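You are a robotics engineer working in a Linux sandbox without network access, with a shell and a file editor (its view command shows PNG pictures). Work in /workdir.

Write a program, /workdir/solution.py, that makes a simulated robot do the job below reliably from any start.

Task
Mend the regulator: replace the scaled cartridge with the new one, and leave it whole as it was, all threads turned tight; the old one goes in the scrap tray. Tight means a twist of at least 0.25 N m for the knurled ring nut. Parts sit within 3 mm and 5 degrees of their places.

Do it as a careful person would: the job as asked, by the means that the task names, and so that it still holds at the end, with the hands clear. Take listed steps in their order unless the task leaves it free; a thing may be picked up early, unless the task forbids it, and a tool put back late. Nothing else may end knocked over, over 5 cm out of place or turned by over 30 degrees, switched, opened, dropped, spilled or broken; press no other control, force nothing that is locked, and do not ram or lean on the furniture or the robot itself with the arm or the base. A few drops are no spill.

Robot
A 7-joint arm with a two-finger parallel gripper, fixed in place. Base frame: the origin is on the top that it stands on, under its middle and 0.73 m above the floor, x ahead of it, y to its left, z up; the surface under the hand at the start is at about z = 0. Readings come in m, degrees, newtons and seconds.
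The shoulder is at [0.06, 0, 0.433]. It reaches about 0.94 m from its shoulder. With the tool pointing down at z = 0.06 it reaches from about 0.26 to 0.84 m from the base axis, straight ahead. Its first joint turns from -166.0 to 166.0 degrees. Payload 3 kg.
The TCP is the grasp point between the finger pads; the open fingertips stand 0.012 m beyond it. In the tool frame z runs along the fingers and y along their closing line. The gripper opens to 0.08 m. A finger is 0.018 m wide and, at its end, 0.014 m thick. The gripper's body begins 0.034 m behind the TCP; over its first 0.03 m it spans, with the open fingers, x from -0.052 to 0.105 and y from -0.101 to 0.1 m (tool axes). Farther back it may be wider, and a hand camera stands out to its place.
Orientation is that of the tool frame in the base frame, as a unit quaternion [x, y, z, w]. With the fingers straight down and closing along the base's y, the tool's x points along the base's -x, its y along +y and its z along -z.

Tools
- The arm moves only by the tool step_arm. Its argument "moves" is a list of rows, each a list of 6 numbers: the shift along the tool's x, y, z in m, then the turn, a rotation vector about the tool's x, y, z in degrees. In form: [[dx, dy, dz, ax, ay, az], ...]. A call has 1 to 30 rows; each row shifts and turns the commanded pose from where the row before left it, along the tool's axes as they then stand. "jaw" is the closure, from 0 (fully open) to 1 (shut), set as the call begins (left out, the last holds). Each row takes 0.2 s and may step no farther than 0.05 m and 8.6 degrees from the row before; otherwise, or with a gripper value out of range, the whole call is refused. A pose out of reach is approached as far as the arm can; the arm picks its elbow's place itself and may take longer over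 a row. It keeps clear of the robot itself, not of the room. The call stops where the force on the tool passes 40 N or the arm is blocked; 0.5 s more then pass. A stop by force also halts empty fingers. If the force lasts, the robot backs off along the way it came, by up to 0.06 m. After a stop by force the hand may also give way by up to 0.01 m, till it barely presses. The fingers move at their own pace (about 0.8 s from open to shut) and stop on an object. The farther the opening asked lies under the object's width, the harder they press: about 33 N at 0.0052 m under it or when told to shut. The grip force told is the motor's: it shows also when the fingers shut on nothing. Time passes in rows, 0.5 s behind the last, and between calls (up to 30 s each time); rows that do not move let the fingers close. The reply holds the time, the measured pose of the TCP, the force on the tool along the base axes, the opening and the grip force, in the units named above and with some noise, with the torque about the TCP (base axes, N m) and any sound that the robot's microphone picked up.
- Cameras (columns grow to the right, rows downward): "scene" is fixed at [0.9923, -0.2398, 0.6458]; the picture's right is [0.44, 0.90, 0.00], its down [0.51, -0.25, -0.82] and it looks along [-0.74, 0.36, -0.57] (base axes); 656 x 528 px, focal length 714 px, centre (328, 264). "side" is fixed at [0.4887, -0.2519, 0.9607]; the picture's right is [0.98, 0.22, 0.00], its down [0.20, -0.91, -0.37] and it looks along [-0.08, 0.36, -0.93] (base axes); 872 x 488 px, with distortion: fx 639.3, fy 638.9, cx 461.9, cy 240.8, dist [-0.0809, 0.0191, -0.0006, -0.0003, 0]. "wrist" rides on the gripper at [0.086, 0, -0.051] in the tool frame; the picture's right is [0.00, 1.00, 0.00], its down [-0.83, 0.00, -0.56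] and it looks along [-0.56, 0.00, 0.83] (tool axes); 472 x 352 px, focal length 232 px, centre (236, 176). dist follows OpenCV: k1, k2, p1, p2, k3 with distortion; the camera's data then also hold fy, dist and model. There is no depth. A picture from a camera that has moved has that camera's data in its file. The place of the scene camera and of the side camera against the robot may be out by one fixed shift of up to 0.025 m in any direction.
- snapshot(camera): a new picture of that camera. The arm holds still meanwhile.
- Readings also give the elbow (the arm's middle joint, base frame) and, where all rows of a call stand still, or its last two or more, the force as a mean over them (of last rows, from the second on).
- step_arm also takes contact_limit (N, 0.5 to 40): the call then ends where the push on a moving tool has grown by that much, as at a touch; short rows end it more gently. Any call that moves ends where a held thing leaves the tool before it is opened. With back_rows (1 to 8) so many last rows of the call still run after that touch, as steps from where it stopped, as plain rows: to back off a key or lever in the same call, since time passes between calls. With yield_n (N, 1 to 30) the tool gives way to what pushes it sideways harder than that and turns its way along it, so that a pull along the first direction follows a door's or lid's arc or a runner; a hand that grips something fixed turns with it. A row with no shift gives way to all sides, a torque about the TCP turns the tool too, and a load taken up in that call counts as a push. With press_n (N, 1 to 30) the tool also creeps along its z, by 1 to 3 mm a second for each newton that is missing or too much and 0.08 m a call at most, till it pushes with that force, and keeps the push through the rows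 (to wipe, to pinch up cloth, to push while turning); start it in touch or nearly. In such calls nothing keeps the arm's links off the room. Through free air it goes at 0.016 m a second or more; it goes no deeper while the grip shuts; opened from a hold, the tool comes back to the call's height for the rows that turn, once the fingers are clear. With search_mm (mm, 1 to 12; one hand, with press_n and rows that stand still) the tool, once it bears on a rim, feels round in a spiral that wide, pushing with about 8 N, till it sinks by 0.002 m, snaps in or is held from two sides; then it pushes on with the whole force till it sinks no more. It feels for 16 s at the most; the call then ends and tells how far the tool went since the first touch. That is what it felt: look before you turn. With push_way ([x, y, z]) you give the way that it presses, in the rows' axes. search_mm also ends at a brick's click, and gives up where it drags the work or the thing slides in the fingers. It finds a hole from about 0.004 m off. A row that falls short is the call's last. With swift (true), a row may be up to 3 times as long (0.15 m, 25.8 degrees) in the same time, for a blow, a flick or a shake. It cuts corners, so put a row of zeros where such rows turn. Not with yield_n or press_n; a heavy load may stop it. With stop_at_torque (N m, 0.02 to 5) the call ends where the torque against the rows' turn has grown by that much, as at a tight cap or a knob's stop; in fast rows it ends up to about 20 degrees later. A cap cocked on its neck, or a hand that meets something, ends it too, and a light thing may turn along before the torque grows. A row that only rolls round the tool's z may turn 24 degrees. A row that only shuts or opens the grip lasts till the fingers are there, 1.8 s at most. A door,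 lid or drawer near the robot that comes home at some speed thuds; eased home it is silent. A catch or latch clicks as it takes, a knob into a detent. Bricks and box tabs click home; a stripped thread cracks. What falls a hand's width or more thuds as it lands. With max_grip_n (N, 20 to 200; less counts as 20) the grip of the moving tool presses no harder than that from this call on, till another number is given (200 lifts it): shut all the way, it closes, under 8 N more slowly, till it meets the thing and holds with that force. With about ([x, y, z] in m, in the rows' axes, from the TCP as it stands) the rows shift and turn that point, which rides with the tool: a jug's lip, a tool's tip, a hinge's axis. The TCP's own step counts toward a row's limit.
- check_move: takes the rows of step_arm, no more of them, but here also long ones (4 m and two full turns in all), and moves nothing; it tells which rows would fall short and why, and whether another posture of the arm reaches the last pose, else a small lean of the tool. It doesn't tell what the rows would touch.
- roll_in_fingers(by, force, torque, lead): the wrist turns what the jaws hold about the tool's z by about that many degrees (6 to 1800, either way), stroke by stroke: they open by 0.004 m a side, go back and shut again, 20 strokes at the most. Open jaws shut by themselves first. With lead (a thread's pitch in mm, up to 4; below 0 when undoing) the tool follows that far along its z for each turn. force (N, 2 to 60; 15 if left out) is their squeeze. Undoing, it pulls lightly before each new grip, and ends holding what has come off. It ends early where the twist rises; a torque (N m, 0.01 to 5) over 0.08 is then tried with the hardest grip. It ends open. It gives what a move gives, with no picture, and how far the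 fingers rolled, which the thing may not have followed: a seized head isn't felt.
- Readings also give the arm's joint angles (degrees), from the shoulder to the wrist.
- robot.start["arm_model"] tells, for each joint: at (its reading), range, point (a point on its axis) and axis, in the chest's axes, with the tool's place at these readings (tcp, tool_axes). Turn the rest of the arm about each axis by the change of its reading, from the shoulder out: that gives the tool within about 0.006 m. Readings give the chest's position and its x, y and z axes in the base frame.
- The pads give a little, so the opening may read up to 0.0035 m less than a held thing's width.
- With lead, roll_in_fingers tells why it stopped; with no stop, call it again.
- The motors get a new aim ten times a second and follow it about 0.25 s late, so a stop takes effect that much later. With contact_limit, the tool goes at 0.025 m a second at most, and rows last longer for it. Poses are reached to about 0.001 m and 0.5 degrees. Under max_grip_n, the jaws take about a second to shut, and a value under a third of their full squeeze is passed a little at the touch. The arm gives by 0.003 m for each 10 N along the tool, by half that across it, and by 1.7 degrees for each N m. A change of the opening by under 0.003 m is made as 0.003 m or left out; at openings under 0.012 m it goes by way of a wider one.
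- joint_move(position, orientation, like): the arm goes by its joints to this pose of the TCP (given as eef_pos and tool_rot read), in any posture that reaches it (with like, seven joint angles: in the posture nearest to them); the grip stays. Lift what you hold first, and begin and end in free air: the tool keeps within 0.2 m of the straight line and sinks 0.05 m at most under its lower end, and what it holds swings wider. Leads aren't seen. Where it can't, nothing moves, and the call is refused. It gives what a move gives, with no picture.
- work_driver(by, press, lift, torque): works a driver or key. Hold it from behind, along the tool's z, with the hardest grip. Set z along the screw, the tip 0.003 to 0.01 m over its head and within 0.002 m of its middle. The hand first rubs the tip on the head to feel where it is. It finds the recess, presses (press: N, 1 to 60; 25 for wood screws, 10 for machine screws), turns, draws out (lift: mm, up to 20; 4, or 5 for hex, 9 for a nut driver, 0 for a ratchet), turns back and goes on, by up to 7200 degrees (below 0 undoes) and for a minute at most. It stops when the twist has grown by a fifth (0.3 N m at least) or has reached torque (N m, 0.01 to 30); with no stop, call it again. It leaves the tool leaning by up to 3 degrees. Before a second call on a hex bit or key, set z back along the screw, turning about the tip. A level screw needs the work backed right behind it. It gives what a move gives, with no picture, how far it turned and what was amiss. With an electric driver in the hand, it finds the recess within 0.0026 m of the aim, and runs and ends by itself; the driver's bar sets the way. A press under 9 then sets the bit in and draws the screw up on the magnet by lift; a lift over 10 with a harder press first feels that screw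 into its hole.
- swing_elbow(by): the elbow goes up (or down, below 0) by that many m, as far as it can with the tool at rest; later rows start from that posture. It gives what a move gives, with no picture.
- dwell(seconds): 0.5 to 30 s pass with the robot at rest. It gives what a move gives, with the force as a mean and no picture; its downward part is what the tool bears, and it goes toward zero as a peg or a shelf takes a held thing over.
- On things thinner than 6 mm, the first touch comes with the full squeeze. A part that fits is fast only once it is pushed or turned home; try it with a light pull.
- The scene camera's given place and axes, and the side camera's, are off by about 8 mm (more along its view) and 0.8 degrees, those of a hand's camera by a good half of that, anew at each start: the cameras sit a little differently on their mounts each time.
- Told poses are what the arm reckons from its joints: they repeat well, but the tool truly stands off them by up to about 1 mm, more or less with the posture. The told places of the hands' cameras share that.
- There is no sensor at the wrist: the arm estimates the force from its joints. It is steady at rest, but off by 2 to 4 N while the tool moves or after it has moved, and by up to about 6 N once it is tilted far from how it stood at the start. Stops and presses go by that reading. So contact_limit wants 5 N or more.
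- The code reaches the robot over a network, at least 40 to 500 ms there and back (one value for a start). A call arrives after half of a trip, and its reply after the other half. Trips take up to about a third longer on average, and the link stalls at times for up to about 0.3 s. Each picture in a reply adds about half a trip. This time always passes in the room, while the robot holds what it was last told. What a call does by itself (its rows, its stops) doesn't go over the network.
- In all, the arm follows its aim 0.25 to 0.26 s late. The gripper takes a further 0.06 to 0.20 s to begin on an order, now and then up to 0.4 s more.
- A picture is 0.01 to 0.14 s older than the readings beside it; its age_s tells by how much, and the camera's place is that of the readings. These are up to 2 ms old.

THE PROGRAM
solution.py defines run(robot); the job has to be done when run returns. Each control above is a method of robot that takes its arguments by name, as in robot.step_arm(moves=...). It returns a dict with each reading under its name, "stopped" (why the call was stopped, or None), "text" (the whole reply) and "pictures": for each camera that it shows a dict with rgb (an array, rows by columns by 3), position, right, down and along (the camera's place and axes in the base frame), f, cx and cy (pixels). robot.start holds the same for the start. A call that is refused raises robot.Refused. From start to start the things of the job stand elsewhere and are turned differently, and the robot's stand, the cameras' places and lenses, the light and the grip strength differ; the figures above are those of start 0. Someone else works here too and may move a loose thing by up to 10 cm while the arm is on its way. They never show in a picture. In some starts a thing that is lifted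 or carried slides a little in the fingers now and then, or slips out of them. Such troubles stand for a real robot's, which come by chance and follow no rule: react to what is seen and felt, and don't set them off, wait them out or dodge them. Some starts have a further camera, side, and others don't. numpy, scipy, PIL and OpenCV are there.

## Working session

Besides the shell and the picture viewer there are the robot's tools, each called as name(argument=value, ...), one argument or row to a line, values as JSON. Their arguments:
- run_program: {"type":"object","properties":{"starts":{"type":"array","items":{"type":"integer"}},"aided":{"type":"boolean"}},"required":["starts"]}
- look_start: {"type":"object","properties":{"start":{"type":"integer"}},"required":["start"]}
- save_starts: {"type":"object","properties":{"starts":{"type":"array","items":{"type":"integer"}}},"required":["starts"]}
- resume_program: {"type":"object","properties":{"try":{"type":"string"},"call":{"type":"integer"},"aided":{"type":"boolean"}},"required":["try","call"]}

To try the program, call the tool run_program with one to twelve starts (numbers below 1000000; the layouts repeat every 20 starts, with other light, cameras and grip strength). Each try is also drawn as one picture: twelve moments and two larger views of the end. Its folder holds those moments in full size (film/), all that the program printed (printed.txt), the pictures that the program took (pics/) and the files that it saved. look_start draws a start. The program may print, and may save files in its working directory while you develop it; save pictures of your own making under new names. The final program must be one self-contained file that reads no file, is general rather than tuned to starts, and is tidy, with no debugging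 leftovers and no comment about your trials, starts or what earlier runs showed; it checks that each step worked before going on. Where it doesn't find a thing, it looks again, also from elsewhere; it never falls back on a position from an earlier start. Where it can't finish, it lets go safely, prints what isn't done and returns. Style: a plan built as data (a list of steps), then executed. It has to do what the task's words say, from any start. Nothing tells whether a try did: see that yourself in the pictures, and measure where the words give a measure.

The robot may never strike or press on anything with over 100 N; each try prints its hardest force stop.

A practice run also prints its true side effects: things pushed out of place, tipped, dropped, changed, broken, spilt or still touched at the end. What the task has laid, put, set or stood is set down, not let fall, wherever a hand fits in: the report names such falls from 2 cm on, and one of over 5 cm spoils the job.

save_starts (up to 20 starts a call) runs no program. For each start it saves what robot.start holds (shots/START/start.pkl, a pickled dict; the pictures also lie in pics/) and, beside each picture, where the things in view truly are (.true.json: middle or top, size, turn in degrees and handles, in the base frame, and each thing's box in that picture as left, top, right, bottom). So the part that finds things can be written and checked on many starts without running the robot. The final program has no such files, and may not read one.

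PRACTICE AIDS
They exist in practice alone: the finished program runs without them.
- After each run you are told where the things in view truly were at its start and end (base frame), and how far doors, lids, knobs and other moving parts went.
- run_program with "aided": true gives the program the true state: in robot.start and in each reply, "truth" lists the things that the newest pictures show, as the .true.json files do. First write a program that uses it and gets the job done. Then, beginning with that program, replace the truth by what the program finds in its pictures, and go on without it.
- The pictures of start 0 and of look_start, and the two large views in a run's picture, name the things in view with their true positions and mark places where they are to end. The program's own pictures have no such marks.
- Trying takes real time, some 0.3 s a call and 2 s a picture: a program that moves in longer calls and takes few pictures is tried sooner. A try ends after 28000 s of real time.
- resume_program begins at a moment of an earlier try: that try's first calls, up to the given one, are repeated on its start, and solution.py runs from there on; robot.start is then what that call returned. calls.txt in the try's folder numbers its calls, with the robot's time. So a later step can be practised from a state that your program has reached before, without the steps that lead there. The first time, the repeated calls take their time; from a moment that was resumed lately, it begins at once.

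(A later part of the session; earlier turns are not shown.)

```bash
cd /workdir && cat src/40_cell* src/50_picture*
```

```text
# ---------------------------------------------------------------- the work cell


@dataclass(frozen=True)
class Part:
    seat: float             # the height of its foot in the whole regulator
    grip: float             # how far over its foot it is taken
    sink: float             # how far under that the fingertips end while it stands
    width: float            # the opening in that grip
    righting: float         # the tilt from which it falls back on its foot
    reversible: bool = False


PARTS = {
    "old cartridge": Part(0.035, 0.062, 0.011, 0.0112, 12),
    "new cartridge": Part(0.035, 0.062, 0.011, 0.0112, 12),
    "slip ring": Part(0.078, 0.004, 0.0025, 0.046, 50, True),
    "spring seat": Part(0.082, 0.006, -0.0005, 0.029, 40),
    "spring": Part(0.094, 0.019, 0.008, 0.025, 15, True),
    "spring button": Part(0.128, 0.010, 0.007, 0.026, 20),
    "bonnet": Part(0.087, 0.052, 0.012, 0.037, 15),
}
STACK = ["new cartridge", "slip ring", "spring seat", "spring", "spring button", "bonnet"]
CLEAR, ROOMY = 0.007, 0.025


@dataclass(eq=False)
class Thing:
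    """where is one of regulator (in its place there), bench (upright on it), tray, hand, astray and nowhere."""
    name: str
    pose: np.ndarray        # in the base frame; while it is in the hand, in the tool frame
    where: str = "bench"
    shape: list = None
    known: bool = True      # whether the pose holds

    def __post_init__(self):
        self.shape = self.shape or SHAPES[self.name]

    @property
    def place(self):
        return self.pose[:3, 3]

    @property
    def points(self):
        return np.vstack([solid.points for solid in self.shape])

    @property
    def corners(self):
        return grid(*zip(self.points.min(0), self.points.max(0)))

    @property
    def bottom(self):
        return moved(self.pose, self.points)[:, 2].min()

    @property
    def core(self):
        """A point in the thing's bulk, in its own frame."""
        return min(self.corners[:, 2].mean(), 0.04) * UP

    @property
    def middle(self):
        return moved(self.pose, [self.core])[0]

    def distance(self, points):
        """From each point to this thing; for far points a lower bound."""
        local, corners = moved(inverse(self.pose), points), self.corners
        distance = length(local - np.clip(local, corners[0], corners[-1]))
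        near = distance < 0.1
        distance[near] = np.min([solid.distance(local[near]) for solid in self.shape], 0)
        return distance

    def balls(self):
        """Balls (x, y, z, radius) that roughly fill a round part."""
        radius, (low, high) = 0.6 * self.corners[-1, 0], self.corners[[0, -1], 2]
        centres = np.vstack([CIRCLE[::4] * radius + z * UP for z in np.linspace(low, high, 4)])
        return np.c_[moved(self.pose, centres), np.full(len(centres), radius)]


def hand_balls():
    """Balls that fill the gripper's body, its camera and the wrist."""
    body = [(0, y, z, r) for y in np.linspace(-0.083, 0.083, 9) for z, r in ((-0.053, 0.021), (-0.085, 0.026))]
    camera = [(0.086, 0, -0.053, 0.022), (0.055, 0, -0.066, 0.018), (-0.03, 0, -0.06, 0.02)]
    return np.array(body + camera + [(0, 0, -0.125, 0.048), (0, 0, -0.17, 0.055), (0, 0, -0.22, 0.06)])


def finger_balls(opening):
    return np.array([(x, side * (opening / 2 + y), z, 0.002) for side in (-1, 1) for x in (-0.007, 0, 0.007)
                     for z, back in ((0.01, 0.012), (0, 0.014), (-0.012, 0.022), (-0.028, 0.028))
                     for y in (0.002, back / 2, back)])


def tip_depth(lean):
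    """How far the fingertips reach under the TCP."""
    return 0.012 * np.cos(np.radians(lean)) + 0.009 * np.abs(np.sin(np.radians(lean)))


class Cell:
    """Where things stand, and how much room that leaves the arm."""

    def __init__(self, start):
        self.kinematics = Kinematics(start)
        self.things = {name: Thing(name, pose(), known=name == "stand") for name in SHAPES}
        for name in PARTS:
            if name != "new cartridge":
                self[name].where = "regulator"

    def __getitem__(self, name):
        return self.things[name]

    def at(self, where):
        return [thing for thing in self.things.values() if thing.where == where]

    def lost(self):
        return [thing for thing in self.things.values() if not thing.known and thing.where != "nowhere"]

    def besides(self, *things):
        """All other things whose place in the cell is known."""
        return [other for other in self.things.values() if other.known and other.where != "hand" and other not in things]

    def stack(self):
        """The regulator and the parts in it, from the bottom up."""
        return [self["regulator"]] + sorted(self.at("regulator"), key=lambda thing: STACK.index(thing.name)
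                                            if thing.name in STACK else -1)

    def seat(self, name):
        return raised(self["regulator"].pose, PARTS[name].seat)

    def anchor(self):
        """Places the walls and the parts of the whole regulator by where the regulator has been found."""
        self["regulator"].known, self["walls"].known, self["walls"].pose = True, True, self["regulator"].pose
        for thing in self.at("regulator"):
            thing.pose, thing.known = self.seat(thing.name), True

    @property
    def level(self):
        return self["regulator"].place[2]

    @property
    def floor(self):
        """The hand keeps over this height: that of the bench, or of any lost thing that may stand on it."""
        return self.level + max([0] + [thing.corners[-1, 2] + 0.015 for thing in self.lost() if thing.name != "walls"])

    def distance(self, points, things, floor=-np.inf):
        flat = points.reshape(-1, 3)
        return np.min([thing.distance(flat) for thing in things] + [flat[:, 2] - floor], 0).reshape(points.shape[:-1])

    def gap(self, tools, balls, things, floor=-np.inf):
        """For each tool pose, the least distance from balls that ride on the tool to some things."""
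        return (self.distance(moved(tools, balls[:, :3]), things, floor) - balls[:, 3]).min(1)

    def room(self, tools, opening, gripped=None, crossing=None):
        """The clearance at each tool pose; a joint near its limit counts like an obstacle.

        Where things are gripped, the fingers may come close to what is firm: the bench, the tray and the regulator.
        On a crossing, given by its joint angles, the hand keeps over any part that someone may have put in its way."""
        if crossing is None:
            (joints, margin), floor = self.kinematics.solve(tools), self.floor
        else:
            joints, margin, floor = crossing, np.full(len(tools), np.inf), max(self.floor, self.level + 0.07)
        points = self.kinematics.forward(joints)[1]
        forearm = np.linspace(points[:, 5], points[:, 3], 6, axis=1)
        things, fingers = self.besides(*gripped or ()), finger_balls(opening)
        gaps = [margin * 1.4 * MM, self.distance(forearm, things, floor).min(1) - 0.075,
                self.gap(tools, hand_balls(), things, floor)]
        if gripped is None:
            load = [thing.balls() for thing in self.at("hand")]
            gaps.append(self.gap(tools, np.vstack([fingers] + load), things, floor))
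        else:
            firm = [thing for thing in things if thing in self.stack() or thing.name == "tray"]
            gaps.append(self.gap(tools, fingers, [thing for thing in things if thing not in firm]) + 3 * MM)
            gaps.append(np.where(self.gap(raised(tools, 2 * MM), fingers, firm, floor) > MM, np.inf, 0))
        return np.min(gaps, 0)

    def headroom(self, thing, others):
        """How far a part must go straight up to be well clear of what is round it."""
        radius = length(moved(thing.pose, thing.points)[:, :2] - thing.middle[:2]).max()
        points = np.vstack([moved(other.pose, other.points) for other in others])
        close = length(points[:, :2] - thing.middle[:2]) < radius + 0.012
        return max(points[close, 2].max(initial=self.level + 0.05) + 0.025 - thing.bottom, 0.05)

    def hover(self, tool):
        """The pose over a grip from which the camera sees the part and the fingers clear all others."""
        return raised(tool, max(0.055, self.level + 0.105 - tool[2, 3]))

    def route(self, start, joints, goal, opening):
        """The lowest clear way from one tool pose to another: straight up, across by the joints, straight down.

        Gives the poses at both ends of the way across and the joint angles at its end, or None."""
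        enough = min(0.02, self.room(np.array([start, goal]), opening).min() - 2 * MM)
        drift = joints - self.kinematics.solve(start[None])[0][0]
        best, best_room = None, min(enough, 2 * MM)
        for height in np.arange(min(start[2, 3], goal[2, 3]), 0.5, 0.02):
            up, down = (raised(T, max(height - T[2, 3], 0)) for T in (start, goal))
            first, last = self.kinematics.solve(np.array([up, down]))[0]
            across = np.linspace(first + drift, last, 50)
            tools = self.kinematics.forward(across)[0]
            tools = pose(np.linspace(up[:3, 3] - tools[0, :3, 3], np.zeros(3), len(tools))) @ tools
            room = min(self.room(tools, opening, crossing=across).min(),
                       self.room(np.array(line(start, up, 0.015) + line(goal, down, 0.015)), opening).min())
            if room >= enough:
                return up, down, last
            if room >= best_room:
                best, best_room = (up, down, last), room
        return best


# ---------------------------------------------------------------- pictures

# How each colour looks beside the bench. The means of its brightness, redness and blueness; their spreads;
# how redness goes with brightness; how blueness goes with brightness and with redness.
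COLOURS = np.array([
    [-0.19,  0.02, -0.03,  0.27,  0.03,  0.03, -0.13,  0.03, -1.23],  # bench
    [-1.61,  0.17, -0.03,  0.52,  0.09,  0.17, -0.20, -0.08, -0.97],  # black
    [-0.23, -0.01,  0.07,  0.34,  0.04,  0.04, -0.14,  0.06, -0.93],  # white
    [-0.98,  0.14, -0.14,  0.43,  0.10,  0.11, -0.17, -0.20, -1.79],  # grey
    [-0.62,  0.26, -1.04,  0.34,  0.06,  0.21, -0.19,  0.05, -1.94],  # brass
    [-0.21,  0.17, -1.25,  0.26,  0.04,  0.22, -0.13, -0.13, -4.14],  # yellow
    [-0.86,  1.36,  0.22,  0.32,  0.25,  0.18, -0.30,  0.51,  0.62],  # red
    [-0.98,  0.85, -0.29,  0.25,  0.16,  0.15, -0.37,  0.48,  0.08],  # rust
    [-1.53, -0.66,  0.75,  0.48,  0.28,  0.08,  0.14, -0.16, -0.24],  # blue
    [-0.58,  0.03,  0.02,  0.42,  0.06,  0.06, -0.17, -0.02, -1.20],  # steel
    [-0.91,  0.35, -0.79,  0.36,  0.07,  0.16, -0.18, -0.08, -2.17],  # brown
])
ROUGHNESS = {BENCH: (-2.8, 0.3), STEEL: (-0.9, 0.5)}  # means and spreads; other colours may be smooth or rough


def colour_odds(features):
    """The log likelihood of each colour at each pixel; the last, VAGUE, stands for any of them."""
    odds = []
    for colour, row in enumerate(COLOURS.astype(np.float32)):
        light, red, blue = np.moveaxis(features[..., :3] - row[:3], -1, 0)
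        misses = (light, red - row[6] * light, blue - row[7] * light - row[8] * red)
        square = sum((miss / spread) ** 2 for miss, spread in zip(misses, row[3:6]))
        mean, spread = ROUGHNESS.get(colour, (-1.9, 0.9))
        rough = (1 + ((features[..., 3] - mean) / spread) ** 2 / 5) ** -3 / spread
        odds.append((1 + square / 5) ** -4 / row[3:6].prod() * rough)
    anything = np.mean(odds, 0) + 0.02
    return np.log(np.dstack([0.95 * p + 0.05 * anything for p in odds] + [anything]))


def camera_pose(data):
    axes = np.array([data["right"], data["down"], data["along"]]).T
    return pose(data["position"], Rotation.from_matrix(axes).as_matrix())


class Picture:
    """A picture of the wrist camera, which sits on the tool as mount says."""

    def __init__(self, data, tool, opening, mount):
        self.rgb = data["rgb"].astype(np.float32)
        self.tool, self.mount = tool, mount
        self.hand = [Thing("fingers", tool, shape=finger_shape(opening))]
        self.focal = np.array([data["f"], data.get("fy", data["f"])])
        self.centre = np.array([data["cx"], data["cy"]]) - 0.5
        self.distortion = np.array(data.get("dist", np.zeros(5)), float)
        self.size = np.array(self.rgb.shape[1::-1])
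        self.features = self.describe()
        self.odds = colour_odds(self.features)

    def describe(self):
        """Each pixel's brightness and tints, relative to the bench, and its roughness."""
        red, green, blue = np.moveaxis(cv2.GaussianBlur(self.rgb, (0, 0), 0.7) + 10, -1, 0)
        light = np.log((red + green) / 2)
        disc = cv2.getStructuringElement(cv2.MORPH_ELLIPSE, (9, 9))
        stripes = cv2.morphologyEx(light, cv2.MORPH_CLOSE, disc) - cv2.morphologyEx(light, cv2.MORPH_OPEN, disc)
        stripes = cv2.morphologyEx(cv2.GaussianBlur(stripes, (0, 0), 1), cv2.MORPH_OPEN, disc[1:-1, 1:-1])
        features = np.dstack([light, 2 * (red - green) / (red + green), 2 * (blue - green) / (blue + green),
                              np.log(stripes + 0.05)])
        pixels = grid(*(np.arange(0, n, 8) for n in self.size))
        floor, seen = self.on_level(pixels, 0), features[pixels[:, 1], pixels[:, 0]]
        bench = seen[(length(floor) > 0.25) & (length(floor) < 0.85) & (floor[:, 0] > -0.1)]
        bench = bench if len(bench) > 50 else seen
        bench = bench[(bench[:, 0] > np.percentile(bench[:, 0], 40)) & (bench[:, 3] <= np.percentile(bench[:, 3], 70))]
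        return features - np.median(bench if len(bench) else seen, 0).astype(np.float32) * np.float32([1, 1, 1, 0])

    def on_level(self, pixels, height):
        origin, rays = self.camera[:3, 3], self.rays(pixels)
        return origin + rays * ((height - origin[2]) / np.minimum(rays[:, 2:], -1e-3))

    @property
    def camera(self):
        return self.tool @ self.mount

    def project(self, points):
        p = moved(inverse(self.camera), points)
        xy = p[..., :2] / np.maximum(p[..., 2:], 0.005)
        if self.distortion.any():
            k1, k2, p1, p2, k3 = self.distortion
            r2 = np.minimum((xy * xy).sum(-1, keepdims=True), 1.5)
            xy = xy * (1 + r2 * (k1 + r2 * (k2 + r2 * k3)) + 2 * (xy @ (p2, p1))[..., None]) + r2 * (p2, p1)
        return xy * self.focal + self.centre

    def rays(self, pixels):
        xy = (pixels - self.centre) / self.focal
        if self.distortion.any() and len(xy):
            xy = cv2.undistortPoints(xy[:, None], np.eye(3), self.distortion)[:, 0]
        return unit(np.c_[xy, np.ones(len(xy))]) @ self.camera[:3, :3].T

    def contains(self, pixels, border=0):
        return ((pixels >= border) & (pixels <= self.size - 1 - border)).all(-1)

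    def pixels_round(self, thing, border, count, clipped=True):
        """About so many pixels in a grid that covers a thing, and the grid's shape."""
        corners, beyond = self.project(moved(thing.pose, thing.points)), 0 if clipped else 100
        low, high = np.maximum(corners.min(0) - border, -beyond), np.minimum(corners.max(0) + border, self.size - 1 + beyond)
        stride = max(np.sqrt(np.prod(np.maximum(high - low, 0)) / count), 1)
        columns, rows = (np.arange(a, b, stride) for a, b in zip(low, high))
        return grid(columns, rows), (len(columns), len(rows))

    def render(self, pixels, things):
        """For each pixel: the distance to what it shows, that thing's index (-1: none) and its colour."""
        origin, rays = self.camera[:3, 3], self.rays(pixels)
        depth, owner, colour = np.full(len(rays), np.inf), np.full(len(rays), -1), np.full(len(rays), BENCH)
        for index, thing in enumerate(things):
            inward = inverse(thing.pose)
            o, d = moved(inward, origin[None])[0], rays @ inward[:3, :3].T
            for solid in thing.shape:
                middle = solid.points.mean(0) - o
                reach = middle @ middle - length(solid.points - o - middle).max() ** 2
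                near = np.flatnonzero(d @ middle > np.sqrt(reach)) if reach > 0 else np.arange(len(d))
                if len(near):
                    t = solid.hit(o, d[near])
                    nearer = t < depth[near]
                    near = near[nearer]
                    depth[near], owner[near], colour[near] = t[nearer], index, solid.colour
        return depth, owner, colour

    def outline(self, thing, others):
        """Where a thing's colours end in this picture: pixels, outward normals, points and both colours."""
        def label(pixels):
            depth, owner, colour = self.render(pixels, [thing] + others + self.hand)
            return np.where(owner == 0, colour, colour + 100), depth

        pixels, shape = self.pixels_round(thing, 3, 2500)
        labels, depth = label(pixels)
        index = np.arange(len(pixels)).reshape(shape)
        pairs = np.c_[np.r_[index[1:].ravel(), index[:, 1:].ravel()], np.r_[index[:-1].ravel(), index[:, :-1].ravel()]]
        pairs = pairs[labels[pairs[:, 0]] != labels[pairs[:, 1]]]
        inner, outer = np.where((depth[pairs[:, 0]] < depth[pairs[:, 1]])[:, None], pairs, pairs[:, ::-1]).T
        a, b = labels[inner], labels[outer]
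        keep = (a < VAGUE) & (b % 100 != VAGUE) & (a != b % 100)
        a, b, inside, outside, depth = a[keep], b[keep], pixels[inner[keep]], pixels[outer[keep]], depth[inner[keep]]
        for _ in range(4):
            middle = (inside + outside) / 2
            same = (label(middle)[0] == a)[:, None]
            inside, outside = np.where(same, middle, inside), np.where(same, outside, middle)
        edge = (inside + outside) / 2
        circle = CIRCLE[:, :2]
        round_it = label((edge[:, None] + 1.5 * circle).reshape(-1, 2))[0].reshape(-1, len(circle))
        own, other = round_it == a[:, None], round_it == b[:, None]
        normals = (other * 1.0 - own) @ circle
        keep = (own | other).all(1) & (length(normals) > 8.5) & self.contains(edge, 3)
        points = self.camera[:3, 3] + self.rays(edge[keep]) * depth[keep, None]
        return edge[keep], unit(normals[keep]), points, a[keep], b[keep] % 100

    def sample(self, image, pixels):
        pixels = pixels.astype(np.float32)
        return cv2.remap(image, pixels[..., 0], pixels[..., 1], cv2.INTER_LINEAR, borderMode=cv2.BORDER_REPLICATE)

    def edges(self, thing, others, reach):
        """Points on a thing's outline, their normals, and how far out the picture's edge lies (NaN: none)."""
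        pixels, normals, points, inner, outer = self.outline(thing, others)
        if not len(pixels):
            return points, normals, np.zeros(0)
        steps = np.arange(-reach - 2.5, reach + 2.51, 0.5)
        across = pixels[:, None] + steps[:, None] * normals[:, None]
        along = normals[:, None, ::-1] * (1, -1)
        profile = np.mean([self.sample(self.rgb, across + k * along) for k in (-1, 0, 1)], 0)
        odds = self.look_up(self.odds, across, inner[:, None]) - self.look_up(self.odds, across, outer[:, None])
        inside = np.cumsum(np.tanh(odds / 3), 1)
        # A good edge is steep, with the inner colour on one side of it and the outer on the other.
        rise, steps = profile[:, 4:] - profile[:, :-4], steps[2:-2]
        slope = length(rise)
        before, after = np.pad(inside, ((0, 0), (5, 5)), "edge")[:, :-10], np.pad(inside, ((0, 0), (5, 5)), "edge")[:, 10:]
        parting = ((2 * inside - before - after) / 10)[:, 2:-2]
        strength = np.sqrt(slope / (length(profile[:, 2:-2]) + 20)) * (parting + 0.15)
        peaks = (slope[:, 1:-1] >= slope[:, :-2]) & (slope[:, 1:-1] > slope[:, 2:])
        peaks &= np.abs(steps[1:-1]) <= reach
        merit = np.where(peaks, strength[:, 1:-1] * np.exp(-0.5 * (steps[1:-1] / (reach + 1)) ** 2), 0)
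        rows, best = np.arange(len(pixels)), merit.argmax(1) + 1
        before, at, after = (slope[rows, best + k] for k in (-1, 0, 1))
        offset = steps[best] + 0.25 * (before - after) / np.minimum(before - 2 * at + after, -1e-6)
        return points, normals, np.where(merit.max(1) > 0.08, offset, np.nan)

    def look_up(self, table, pixels, colours):
        column, row = np.moveaxis(np.clip(np.rint(pixels), 0, self.size - 1).astype(int), -1, 0)
        return table[row, column, colours]

    def sensitivity(self, points, normals, frame):
        """How far edge points shift along their normals, in pixels, for each unit twist in a frame."""
        base, small = self.project(points), 1e-5
        shifted = [self.project(moved(frame @ nudge(twist) @ inverse(frame), points)) for twist in small * np.eye(6)]
        return np.einsum("knc,nc->nk", np.array(shifted) - base, normals) / small


def robust_solve(J, offsets, spread, drift, scale):
    """The change that explains most offsets. The unknowns have the prior spread and have changed by drift so far."""
    A, change = J * spread, np.zeros(len(spread))
    prior = -drift / np.maximum(spread, 1e-12)
    for width in (3 * scale, 2 * scale, scale, scale, scale):
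        weight = 0.25 / scale ** 2 / (1 + ((offsets - A @ change) / width) ** 2) ** 2
        change = np.linalg.solve(A.T @ (A * weight[:, None]) + np.eye(len(spread)), A.T @ (weight * offsets) + prior)
    return change * spread


def fit(pictures, thing, others, spread, reaches=(5, 3, 2, 1.5), axes=np.eye(3), mount_spread=np.zeros(6)):
    """Moves a thing, and the camera's mount if it has a spread, till its outline lies on the pictures' edges.

    The spreads are along and about the axes through the thing's middle. Gives the share of the outline that fits."""
    spread, drift, share = np.r_[spread, mount_spread], np.zeros(12), 0.0
    for reach in reaches:
        frame = pose(thing.middle, axes)
        J, offsets = [], []
        for picture in pictures:
            points, normals, offset = picture.edges(thing, others, reach)
            J.append(np.c_[picture.sensitivity(points, normals, frame), -picture.sensitivity(points, normals, picture.camera)])
            offsets.append(offset)
        J, offsets = np.vstack(J), np.concatenate(offsets)
        found = np.isfinite(offsets)
        if found.sum() < 12:
            return 0.0
        change = robust_solve(J[found], offsets[found], spread, drift, 0.3 + 0.2 * reach)
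        drift += change
        thing.pose = frame @ nudge(change[:6]) @ inverse(frame) @ thing.pose
        for picture in pictures:
            picture.mount = picture.mount @ nudge(change[6:])
        share = np.sum(np.abs(offsets[found] - J[found] @ change) < 1) / len(offsets)
    return share
```

```bash
cd /workdir && cat src/52_search* src/55_eyes* src/60_hand*
```

```text
# ---------------------------------------------------------------- searching


class Evidence:
    """How much better each colour explains each pixel of a picture than the known things and the bench do."""

    def __init__(self, picture, known, on_bench):
        self.picture = picture
        pixels = grid(*(np.arange(0.5, n, 2) for n in picture.size[::-1]))[:, ::-1]
        depth, owner, colour = picture.render(pixels, known + picture.hand)
        colour[(owner < 0) & ~on_bench(picture.on_level(pixels, 0))] = VAGUE
        self.depth, colour = (cv2.resize(np.float32(a).reshape((picture.size[::-1] + 1) // 2), picture.size.tolist(),
                                         interpolation=cv2.INTER_NEAREST) for a in (depth, colour))
        explained = picture.odds[..., VAGUE] - 0.5
        for index in np.unique(colour).astype(int):
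            near = cv2.dilate(np.uint8(colour == index), np.ones((3, 3), np.uint8)) > 0
            odds = picture.odds[near]
            explained[near] = np.maximum(explained[near], odds.max(1) if index == VAGUE else odds[:, index])
        self.gain = np.maximum(picture.odds - explained[..., None], -3)

    def in_sight(self, points):
        """The points' pixels, and whether nothing known hides them."""
        pixels = self.picture.project(points)
        depth = self.picture.look_up(self.depth[..., None], pixels, 0)
        return pixels, self.picture.contains(pixels) & (length(points - self.picture.camera[:3, 3]) < depth + 0.004)

    def glimpse(self, thing, points):
        """How much of the thing's colours shows round each point."""
        picture, radius = self.picture, min(thing.corners[-1, 0], 0.04)
        pixels, seen = self.in_sight(points)
        half = picture.focal * radius / length(points - picture.camera[:3, 3])[:, None]
        (left, top), (right, bottom) = (np.clip(pixels + k * half, 0, picture.size).astype(int).T for k in (-1, 1))
        total = 0
        for colour in {solid.colour for solid in thing.shape} - {VAGUE}:
            sums = cv2.integral(np.maximum(self.gain[..., colour] - 0.5, 0))
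            box = sums[bottom, right] - sums[top, right] - sums[bottom, left] + sums[top, left]
            total = total + np.sqrt(np.maximum(box, 0) / (4 * half.prod(1)))
        return total * seen

    def match(self, thing, shifts=np.zeros((1, 3))):
        """For each shift of a thing: its gain summed over its area, the area in sight, and its whole area."""
        picture = self.picture
        pixels, shape = picture.pixels_round(thing, 0, 700, clipped=False)
        depth, owner, colour = picture.render(pixels, [thing])
        on = owner == 0
        points = picture.camera[:3, 3] + picture.rays(pixels[on]) * depth[on, None]
        cell = np.ptp(pixels, axis=0) / np.maximum(np.array(shape) - 1, 1) if len(pixels) else np.zeros(2)
        area = np.prod(cell / picture.focal) * depth[on] ** 2
        pixels, seen = self.in_sight(points + shifts[:, None])
        gain = picture.look_up(self.gain, pixels, colour[on])
        area = area * (colour[on] != VAGUE)
        return np.array([(gain * seen) @ area, seen @ area, np.full(len(shifts), area.sum())])


def match(evidence, thing, shifts=np.zeros((1, 3))):
    return sum(e.match(thing, shifts) for e in evidence)


def hints(evidence, thing, points, count):
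    """The few points round which a thing's colours show best."""
    merit, found = sum(e.glimpse(thing, points) for e in evidence), []
    while len(found) < count and merit.max() > 0:
        found.append(points[merit.argmax()])
        merit[length(points - found[-1]) < 2 * min(thing.corners[-1, 0], 0.04)] = 0
    return found


def guesses(evidence, thing, attitudes, shifts):
    """Tries a thing in each attitude round its middle, never sunk into the bench. The best comes first."""
    found = []
    for attitude in attitudes:
        guess = replace(thing, pose=pose(thing.middle) @ attitude @ pose(-thing.core))
        tried = shifts + np.maximum(-guess.bottom - shifts[:, 2:] - MM, 0) * UP
        gain = match(evidence, guess, tried)[0]
        guess.pose = pose(tried[gain.argmax()]) @ guess.pose
        found.append((gain.max(), guess))
    return [guess for _, guess in sorted(found, key=lambda entry: -entry[0])]


def shifts_within(reach, step, level=True):
    steps = np.arange(-reach, reach + step / 2, step)
    return grid(steps, steps, [0.0] if level else steps)


def attitudes_of(step):
    """A round part standing, upside down and tilted every way, about so many degrees apart."""
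    tilts = np.arange(0, 181, step)
    counts = np.maximum(np.round(360 / step * np.sin(np.radians(tilts))), 1).astype(int)
    return [turned("z", 360 * k / count) @ turned("y", angle) for angle, count in zip(tilts, counts) for k in range(count)]


def likeness(evidence, guess, share):
    """How well a guess explains the pictures, given the share of its outline that fits; 0 if it does not convince."""
    gain, seen, whole = match(evidence, guess)[:, 0]
    return gain * (1 + share) if share > 0.5 and gain > 0.3 * seen and seen > 0.3 * whole else 0


def examine(evidence, thing, known, hint):
    """The thing, in the pose near a hint that best explains the pictures, or None."""
    if thing.name in PARTS:
        rounds = ((attitudes_of(60), shifts_within(0.012, 0.006, False)), (attitudes_of(22.5), shifts_within(0.006, 0.003, False)))
        spread, count = (0.003, 0.003, 0.003, 0.15, 0.15, 0.15), 8
    else:
        rounds = ((turned("z", np.arange(0, 360, 20)), shifts_within(0.05, 0.01)),
                  (turned("z", np.arange(0, 360, 10)), shifts_within(0.012, 0.004)))
        spread, count = (0.005, 0.005, 0.002 * (thing.name == "regulator"), 0, 0, 0.1), 3
    found = []
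    for shape in NUT_LOOSE.values() if thing.name == "bonnet" else [thing.shape]:
        best = [replace(thing, pose=pose(hint - thing.core), shape=shape)]
        for attitudes, shifts in rounds:
            best = guesses(evidence, best[0], attitudes, shifts)[:count]
        found += best
    merits = [likeness(evidence, guess, fit([e.picture for e in evidence], guess, known, spread)) for guess in found]
    return found[np.argmax(merits)] if max(merits) > 0 else None


def grain(picture):
    """The way that the edges run at each pixel, as a doubled angle in a complex number, whatever their contrast."""
    image = np.log(cv2.GaussianBlur(picture.rgb, (0, 0), 1.2) + 15)
    rise = sum(way * slope for way, slope in zip((1j, 1), np.gradient(image, axis=(0, 1))))
    return (rise ** 2).sum(2, keepdims=True) / ((np.abs(rise) ** 2).sum(2, keepdims=True) + 0.002)


class Keepsake:
    """How a part looks in the fingers, to tell later whether it has slid."""

    def __init__(self, picture, thing):
        held = replace(thing, pose=picture.tool @ thing.pose)
        pixels, shape = picture.pixels_round(held, 4, 40000)
        pixels = pixels.round()
        depth, owner, colour = (a.reshape(shape) for a in picture.render(pixels, [held] + picture.hand[:1]))
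        loose = (owner == 1) | (colour == BRASS) & (thing.name == "bonnet")
        depth = cv2.erode(np.float32(depth), np.ones((7, 7), np.uint8)).ravel()
        own = np.isfinite(depth) & (cv2.dilate(np.uint8(loose), np.ones((9, 9), np.uint8)).ravel() == 0)
        self.points = moved(inverse(picture.tool), picture.camera[:3, 3] + picture.rays(pixels[own]) * depth[own, None])
        self.grain = picture.look_up(grain(picture), pixels[own], 0)

    def slide(self, picture):
        """The shift, in the tool frame, that brings the part's edges onto those of a later picture."""
        shifts = np.outer(np.arange(0, 0.03, 0.0005), -picture.tool[2, :3])
        pixels = picture.project(moved(picture.tool, self.points + shifts[:, None]))
        agreement = (picture.look_up(grain(picture), pixels, 0) @ self.grain.conj()).real / np.sum(np.abs(self.grain) ** 2)
        return shifts[agreement.argmax()] * (agreement.max() > max(agreement[0] + 0.1, 0.25))
# ---------------------------------------------------------------- the eyes

WORK_AREA = np.array([(-0.55, -0.29), (0.55, 0.42)])  # corners of the bench top to be searched, in the regulator's frame


class Eyes:
    """Keeps the cell's things where the pictures show them."""

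    def __init__(self, robot, arm, cell):
        self.robot, self.arm, self.cell = robot, arm, cell
        self.bracket = self.mount = inverse(arm.tool) @ camera_pose(robot.start["pictures"]["wrist"])
        self.keepsake = None

    def picture(self):
        data = self.robot.snapshot(camera="wrist")["pictures"]["wrist"]
        tool = pose(self.arm.tool[:3, 3], (camera_pose(data) @ inverse(self.bracket))[:3, :3])
        picture = Picture(data, tool, self.arm.opening, self.mount)
        picture.hand += [replace(thing, pose=tool @ thing.pose) for thing in self.cell.at("hand")]
        return picture

    def on_bench(self, points):
        if not self.cell["regulator"].known:
            return (length(points) > 0.2) & (length(points) < 0.9)
        local = moved(inverse(self.cell["regulator"].pose), points)[:, :2]
        return ((local > WORK_AREA[0]) & (local < WORK_AREA[1])).all(1)

    def search(self, thing, pictures, near=None):
        """Looks for a thing all over some pictures, or near a point. Tells whether it was found."""
        known = self.cell.besides(thing)
        evidence = [Evidence(picture, known, self.on_bench) for picture in pictures]
        levels = self.cell.level + (np.arange(0.012, 0.16, 0.015) if thing.name in PARTS else thing.core[2:])
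        points = grid(*[np.arange(-0.9, 0.9, 0.008)] * 2, levels)
        points = points[self.on_bench(points) if near is None else length(points - near) < 0.04]
        if thing.name in PARTS:
            points = points[(points[:, 2] < 0.045) | (self.cell.distance(points, known) < 0.03)]
        for hint in hints(evidence, thing, points, 6 if near is None else 2):
            good = [e for e in evidence if e.in_sight(hint[None])[1][0]]
            good = sorted(good, key=lambda e: length(e.picture.camera[:3, 3] - hint))[:4]
            found = examine(good, thing, known, hint)
            if found:
                thing.pose, thing.shape = found.pose, found.shape
                return True
        return False

    def calibrate(self, pictures):
        """Fits the whole regulator and the camera's mount to pictures from several sides."""
        whole = replace(self.cell["regulator"], shape=WHOLE)
        if fit(pictures, whole, [], (0.005, 0.005, 0.002, 0, 0, 0.03), (10, 7, 5, 3, 2, 1.5, 1.5),
               mount_spread=(0.004, 0.004, 0.005, 0.01, 0.01, 0.01)) < 0.7:
            raise Setback("the pictures of the regulator do not agree")
        self.cell["regulator"].pose, self.mount = whole.pose, pictures[0].mount
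        self.cell.anchor()

    def locate(self, thing, picture, reach=0.008):
        """Corrects a thing's place over the bench from one picture. Tells whether it is there."""
        known, guess = self.cell.besides(thing), replace(thing)
        evidence = [Evidence(picture, known, self.on_bench)]
        if reach:
            shifts = shifts_within(reach, reach / 4)
            guess.pose = pose(shifts[match(evidence, guess, shifts)[0].argmax()]) @ guess.pose
        spread = reach / 4 + 0.0007
        there = likeness(evidence, guess, fit([picture], guess, known, (spread, spread, 0, 0, 0, 0))) > 0
        if there:
            thing.pose = guess.pose
        return there

    def align(self, picture):
        """Shifts the regulator, with all that is in it, to where it shows from the arm's present posture."""
        regulator = self.cell["regulator"]
        guess = replace(regulator)
        if fit([picture], guess, self.cell.besides(regulator), (0.0007, 0.0007, 0, 0, 0, 0), (3, 2, 1.5)) > 0.6:
            shift = pose(guess.place - regulator.place)
            for thing in self.cell.stack():
                thing.pose = shift @ thing.pose

    def review(self, picture, trusted):
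        """Marks loose things as lost if the bare bench shows where they should be."""
        things = self.cell.besides()
        pixels = grid(*(np.arange(0.0, n, 3) for n in picture.size))
        _, owner, colour = picture.render(pixels, things + picture.hand)
        bare = picture.look_up(picture.odds, pixels, BENCH) > picture.look_up(picture.odds, pixels, colour)
        for index, thing in enumerate(things):
            telling = (owner == index) & (colour != VAGUE) & (colour != WHITE)
            in_view = telling.sum() >= 40 and picture.contains(picture.project([thing.middle]), 10)[0]
            if in_view and thing not in trusted + self.cell.stack() and bare[telling].mean() > 0.6:
                thing.known = False

    def note_hold(self, thing):
        """Takes over a part that has just been gripped and still rests where it was."""
        picture = self.picture()
        hold = centred(inverse(picture.tool) @ thing.pose, PARTS[thing.name].grip)
        thing.pose, thing.where = hold, "hand"
        self.keepsake = Keepsake(picture, thing)
        thing.shape = SHAPES[thing.name]

    def check_hold(self, thing, picture):
        """Corrects a held part's pose if it has slid in the fingers. Tells how far it has."""
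        slide = self.keepsake.slide(picture)
        thing.pose = pose(slide) @ thing.pose
        self.keepsake = Keepsake(picture, thing)
        return length(slide)


def centred(hold, grip):
    """A part's pose in the tool frame once the closing fingers have pushed it to their middle."""
    point, axis = hold[:3, 3] + grip * hold[:3, 2], unit(hold[:3, 2] * (1, 0, 1))
    across = unit(np.cross(axis, hold[:3, 0]))
    return pose(point * (1, 0, 1) - grip * axis, np.array([np.cross(across, axis), across, axis]).T)
# ---------------------------------------------------------------- getting about and looking

HEADINGS = np.arange(-180, 180, 15.0)


class Scout:
    """Moves the hand through free air and finds things."""

    def __init__(self, robot):
        self.arm = Arm(robot)
        self.cell = Cell(robot.start)
        self.eyes = Eyes(robot, self.arm, self.cell)
        self.trusted = []  # things that have been searched for within the present step
        self.shunned = []  # tool poses that have led to a setback within the present step

    def route(self, goal, opening):
        return self.cell.route(self.arm.aim, self.arm.joints, goal, max(opening, self.arm.opening))

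    def travel(self, goal, opening=0.0):
        """Takes the hand to a pose, and then sets the fingers to an opening if one is given."""
        way, stop = self.route(goal, opening), "there is no clear way"
        if way:
            up, down, joints = way
            stop = (up[2, 3] > self.arm.aim[2, 3] + MM and self.arm.move(up) or self.arm.cross(down, joints)
                    or down[2, 3] > goal[2, 3] + MM and self.arm.move(goal))
        if stop:
            self.shunned.append(goal)
            raise Setback(f"the hand did not get through: {stop}")
        if opening and abs(opening - self.arm.opening) > 0.003:
            self.arm.set_jaws(opening)

    def rise(self):
        """Goes straight up till the hand, with its load, is clear of everything."""
        heights = np.arange(0.02, 0.26, 0.01)
        room = self.cell.room(raised(self.arm.aim, heights), self.arm.opening)
        self.arm.feel(raised(self.arm.aim, heights[np.argmax(np.minimum(room, ROOMY))]), 2 * TOUCH)

    def untried(self, tools):
        """Which tool poses are unlike all those that are shunned."""
        unlike = np.ones(len(tools), bool)
        for tried in self.shunned:
            apart = np.abs(tools - tried)
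            unlike &= (length(apart[:, :3, 3]) > 0.07) | (apart[:, :3, :3].max((1, 2)) > 0.1)
        return unlike

    def merit(self, tools, room):
        """Roomy poses are best, then those that are easy on the wrist and near at hand."""
        joints = self.cell.kinematics.solve(tools)[0]
        effort = np.abs(joints[:, 6] - self.arm.joints[6]) + 2 * np.abs(joints[:, 4])
        return np.minimum(room, ROOMY) - effort * 0.02 * MM

    def view(self, point, distance, headings=HEADINGS, leans=(0, 15, 30)):
        """A list of one picture of a point, from at least so far off and past what stands round it; or of none."""
        opening = 0.0 if self.arm.load else FULL_OPENING
        for far in distance + np.arange(0, 0.21, 0.04):
            tools = pointing(*grid(headings, leans).T)
            cameras = tools @ self.eyes.mount
            tools = pose(point - far * cameras[:, :3, 2] - cameras[:, :3, 3]) @ tools
            sight = point - np.arange(0.03, 0.15, 0.01)[:, None] * cameras[:, None, :3, 2]
            hidden = self.cell.distance(sight, self.cell.besides()).min(1) < 2 * MM
            room = self.cell.room(tools, FULL_OPENING) * self.untried(tools)
            merit = np.where(room > 2 * CLEAR, self.merit(tools, room) - 0.02 * hidden, -np.inf)
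            if np.isfinite(merit.max()) and self.route(tools[merit.argmax()], opening):
                self.travel(tools[merit.argmax()], opening)
                return [self.look()]
        return []

    def views(self, point, distance, sides, leans=(0, 15, 30)):
        """Pictures of a point from some sides, given in degrees from that of the arm."""
        return [picture for side in sides
                for picture in self.view(point, distance, bearing(point) + side + np.arange(-30, 31, 15), leans)]

    def look(self):
        """A picture from where the hand is, and a check that the loose things in it have not been moved."""
        picture = self.eyes.picture()
        self.eyes.review(picture, self.trusted)
        return picture

    def find_regulator(self):
        """Looks down from well above, turning the camera this way and that, till the regulator shows."""
        lookout = turned("z", bearing(self.arm.tool[:3, 3])) @ pose((0.4, 0, 0.45))
        whole, pictures = replace(self.cell["regulator"], shape=WHOLE), [self.eyes.picture()]
        for heading in (0, 50, -50, 100, -100, 180):
            self.travel(lookout @ pointing(heading, 15 * (abs(heading) < 90)), FULL_OPENING)
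            pictures.append(self.eyes.picture())
            if self.eyes.search(whole, pictures[-2:]):
                self.cell["regulator"].pose = whole.pose
                self.cell.anchor()
                return True
        raise Missing("the regulator is nowhere to be seen")

    def survey(self):
        """Learns how the camera sits on the hand, and finds all that stands round the regulator."""
        middle, leaflet = raised(self.cell["regulator"].pose, 0.05)[:3, 3], self.cell["leaflet"]
        pictures = self.views(middle, 0.42, (0,))
        try:
            self.find(leaflet, pictures)
        except Missing:
            leaflet.where = "nowhere"
        pictures += self.views(middle, 0.22, (90, 180, -90), (0, 15)) + self.views(middle, 0.24, (-45, 45), (45, 60))
        self.eyes.calibrate(pictures)
        if leaflet.known:
            self.eyes.search(leaflet, pictures, leaflet.middle)
        for thing in self.cell.lost():
            self.find(thing, pictures)
        return True

    def find(self, thing, pictures=()):
        """Looks for a lost thing: in the pictures at hand, round where it was, then all over the bench."""
        lookouts = moved(self.cell["regulator"].pose, [(0, 0, 0), (0.2, 0.1, 0), (-0.2, 0.1, 0), (-0.2, -0.15, 0),
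                                                       (0.2, -0.15, 0), (0, 0.25, 0)])
        self.trusted.append(thing)
        for point in [None] * bool(pictures) + [thing.middle] * bool(thing.place.any()) + list(lookouts):
            if point is not None:
                pictures = self.views(point, 0.3, (-60, 60))
            if not self.eyes.search(thing, pictures):
                continue
            if thing.name in PARTS:
                if not self.eyes.search(thing, self.views(thing.middle, 0.16, (-110, 0, 110), (-15, 0, 15)), thing.middle):
                    continue
                self.classify(thing)
            thing.known = True
            return
        raise Missing(f"the {thing.name} is nowhere to be seen")

    def classify(self, thing):
        """Says where a part that has just been found is, and squares its pose if it stands properly."""
        if PARTS[thing.name].reversible and tilt(thing.pose) > 90:
            thing.pose = thing.pose @ pose(2 * thing.core) @ turned("x", 180)
        upright, height, tray = tilt(thing.pose) < 5, thing.place[2] - self.cell.level, self.cell["tray"]
        inside = tray.known and (np.abs(moved(inverse(tray.pose), [thing.middle])[0]) < (0.062, 0.052, 0.05)).all()
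        if upright and length(thing.place - self.cell.seat(thing.name)[:3, 3]) < 0.0028:
            thing.where, height = "regulator", PARTS[thing.name].seat
        elif inside:
            thing.where = "tray" if thing.where == "tray" else "astray"
        elif upright and abs(height) < 0.0025:
            thing.where, height = "bench", 0
        else:
            thing.where = "astray"
        if thing.where in ("regulator", "bench"):
            thing.pose = pose((*thing.middle[:2], self.cell.level + height)) @ turned("z", bearing(thing.pose[:3, 0]))
            thing.shape = shape_at(thing.name, thing.where)
```

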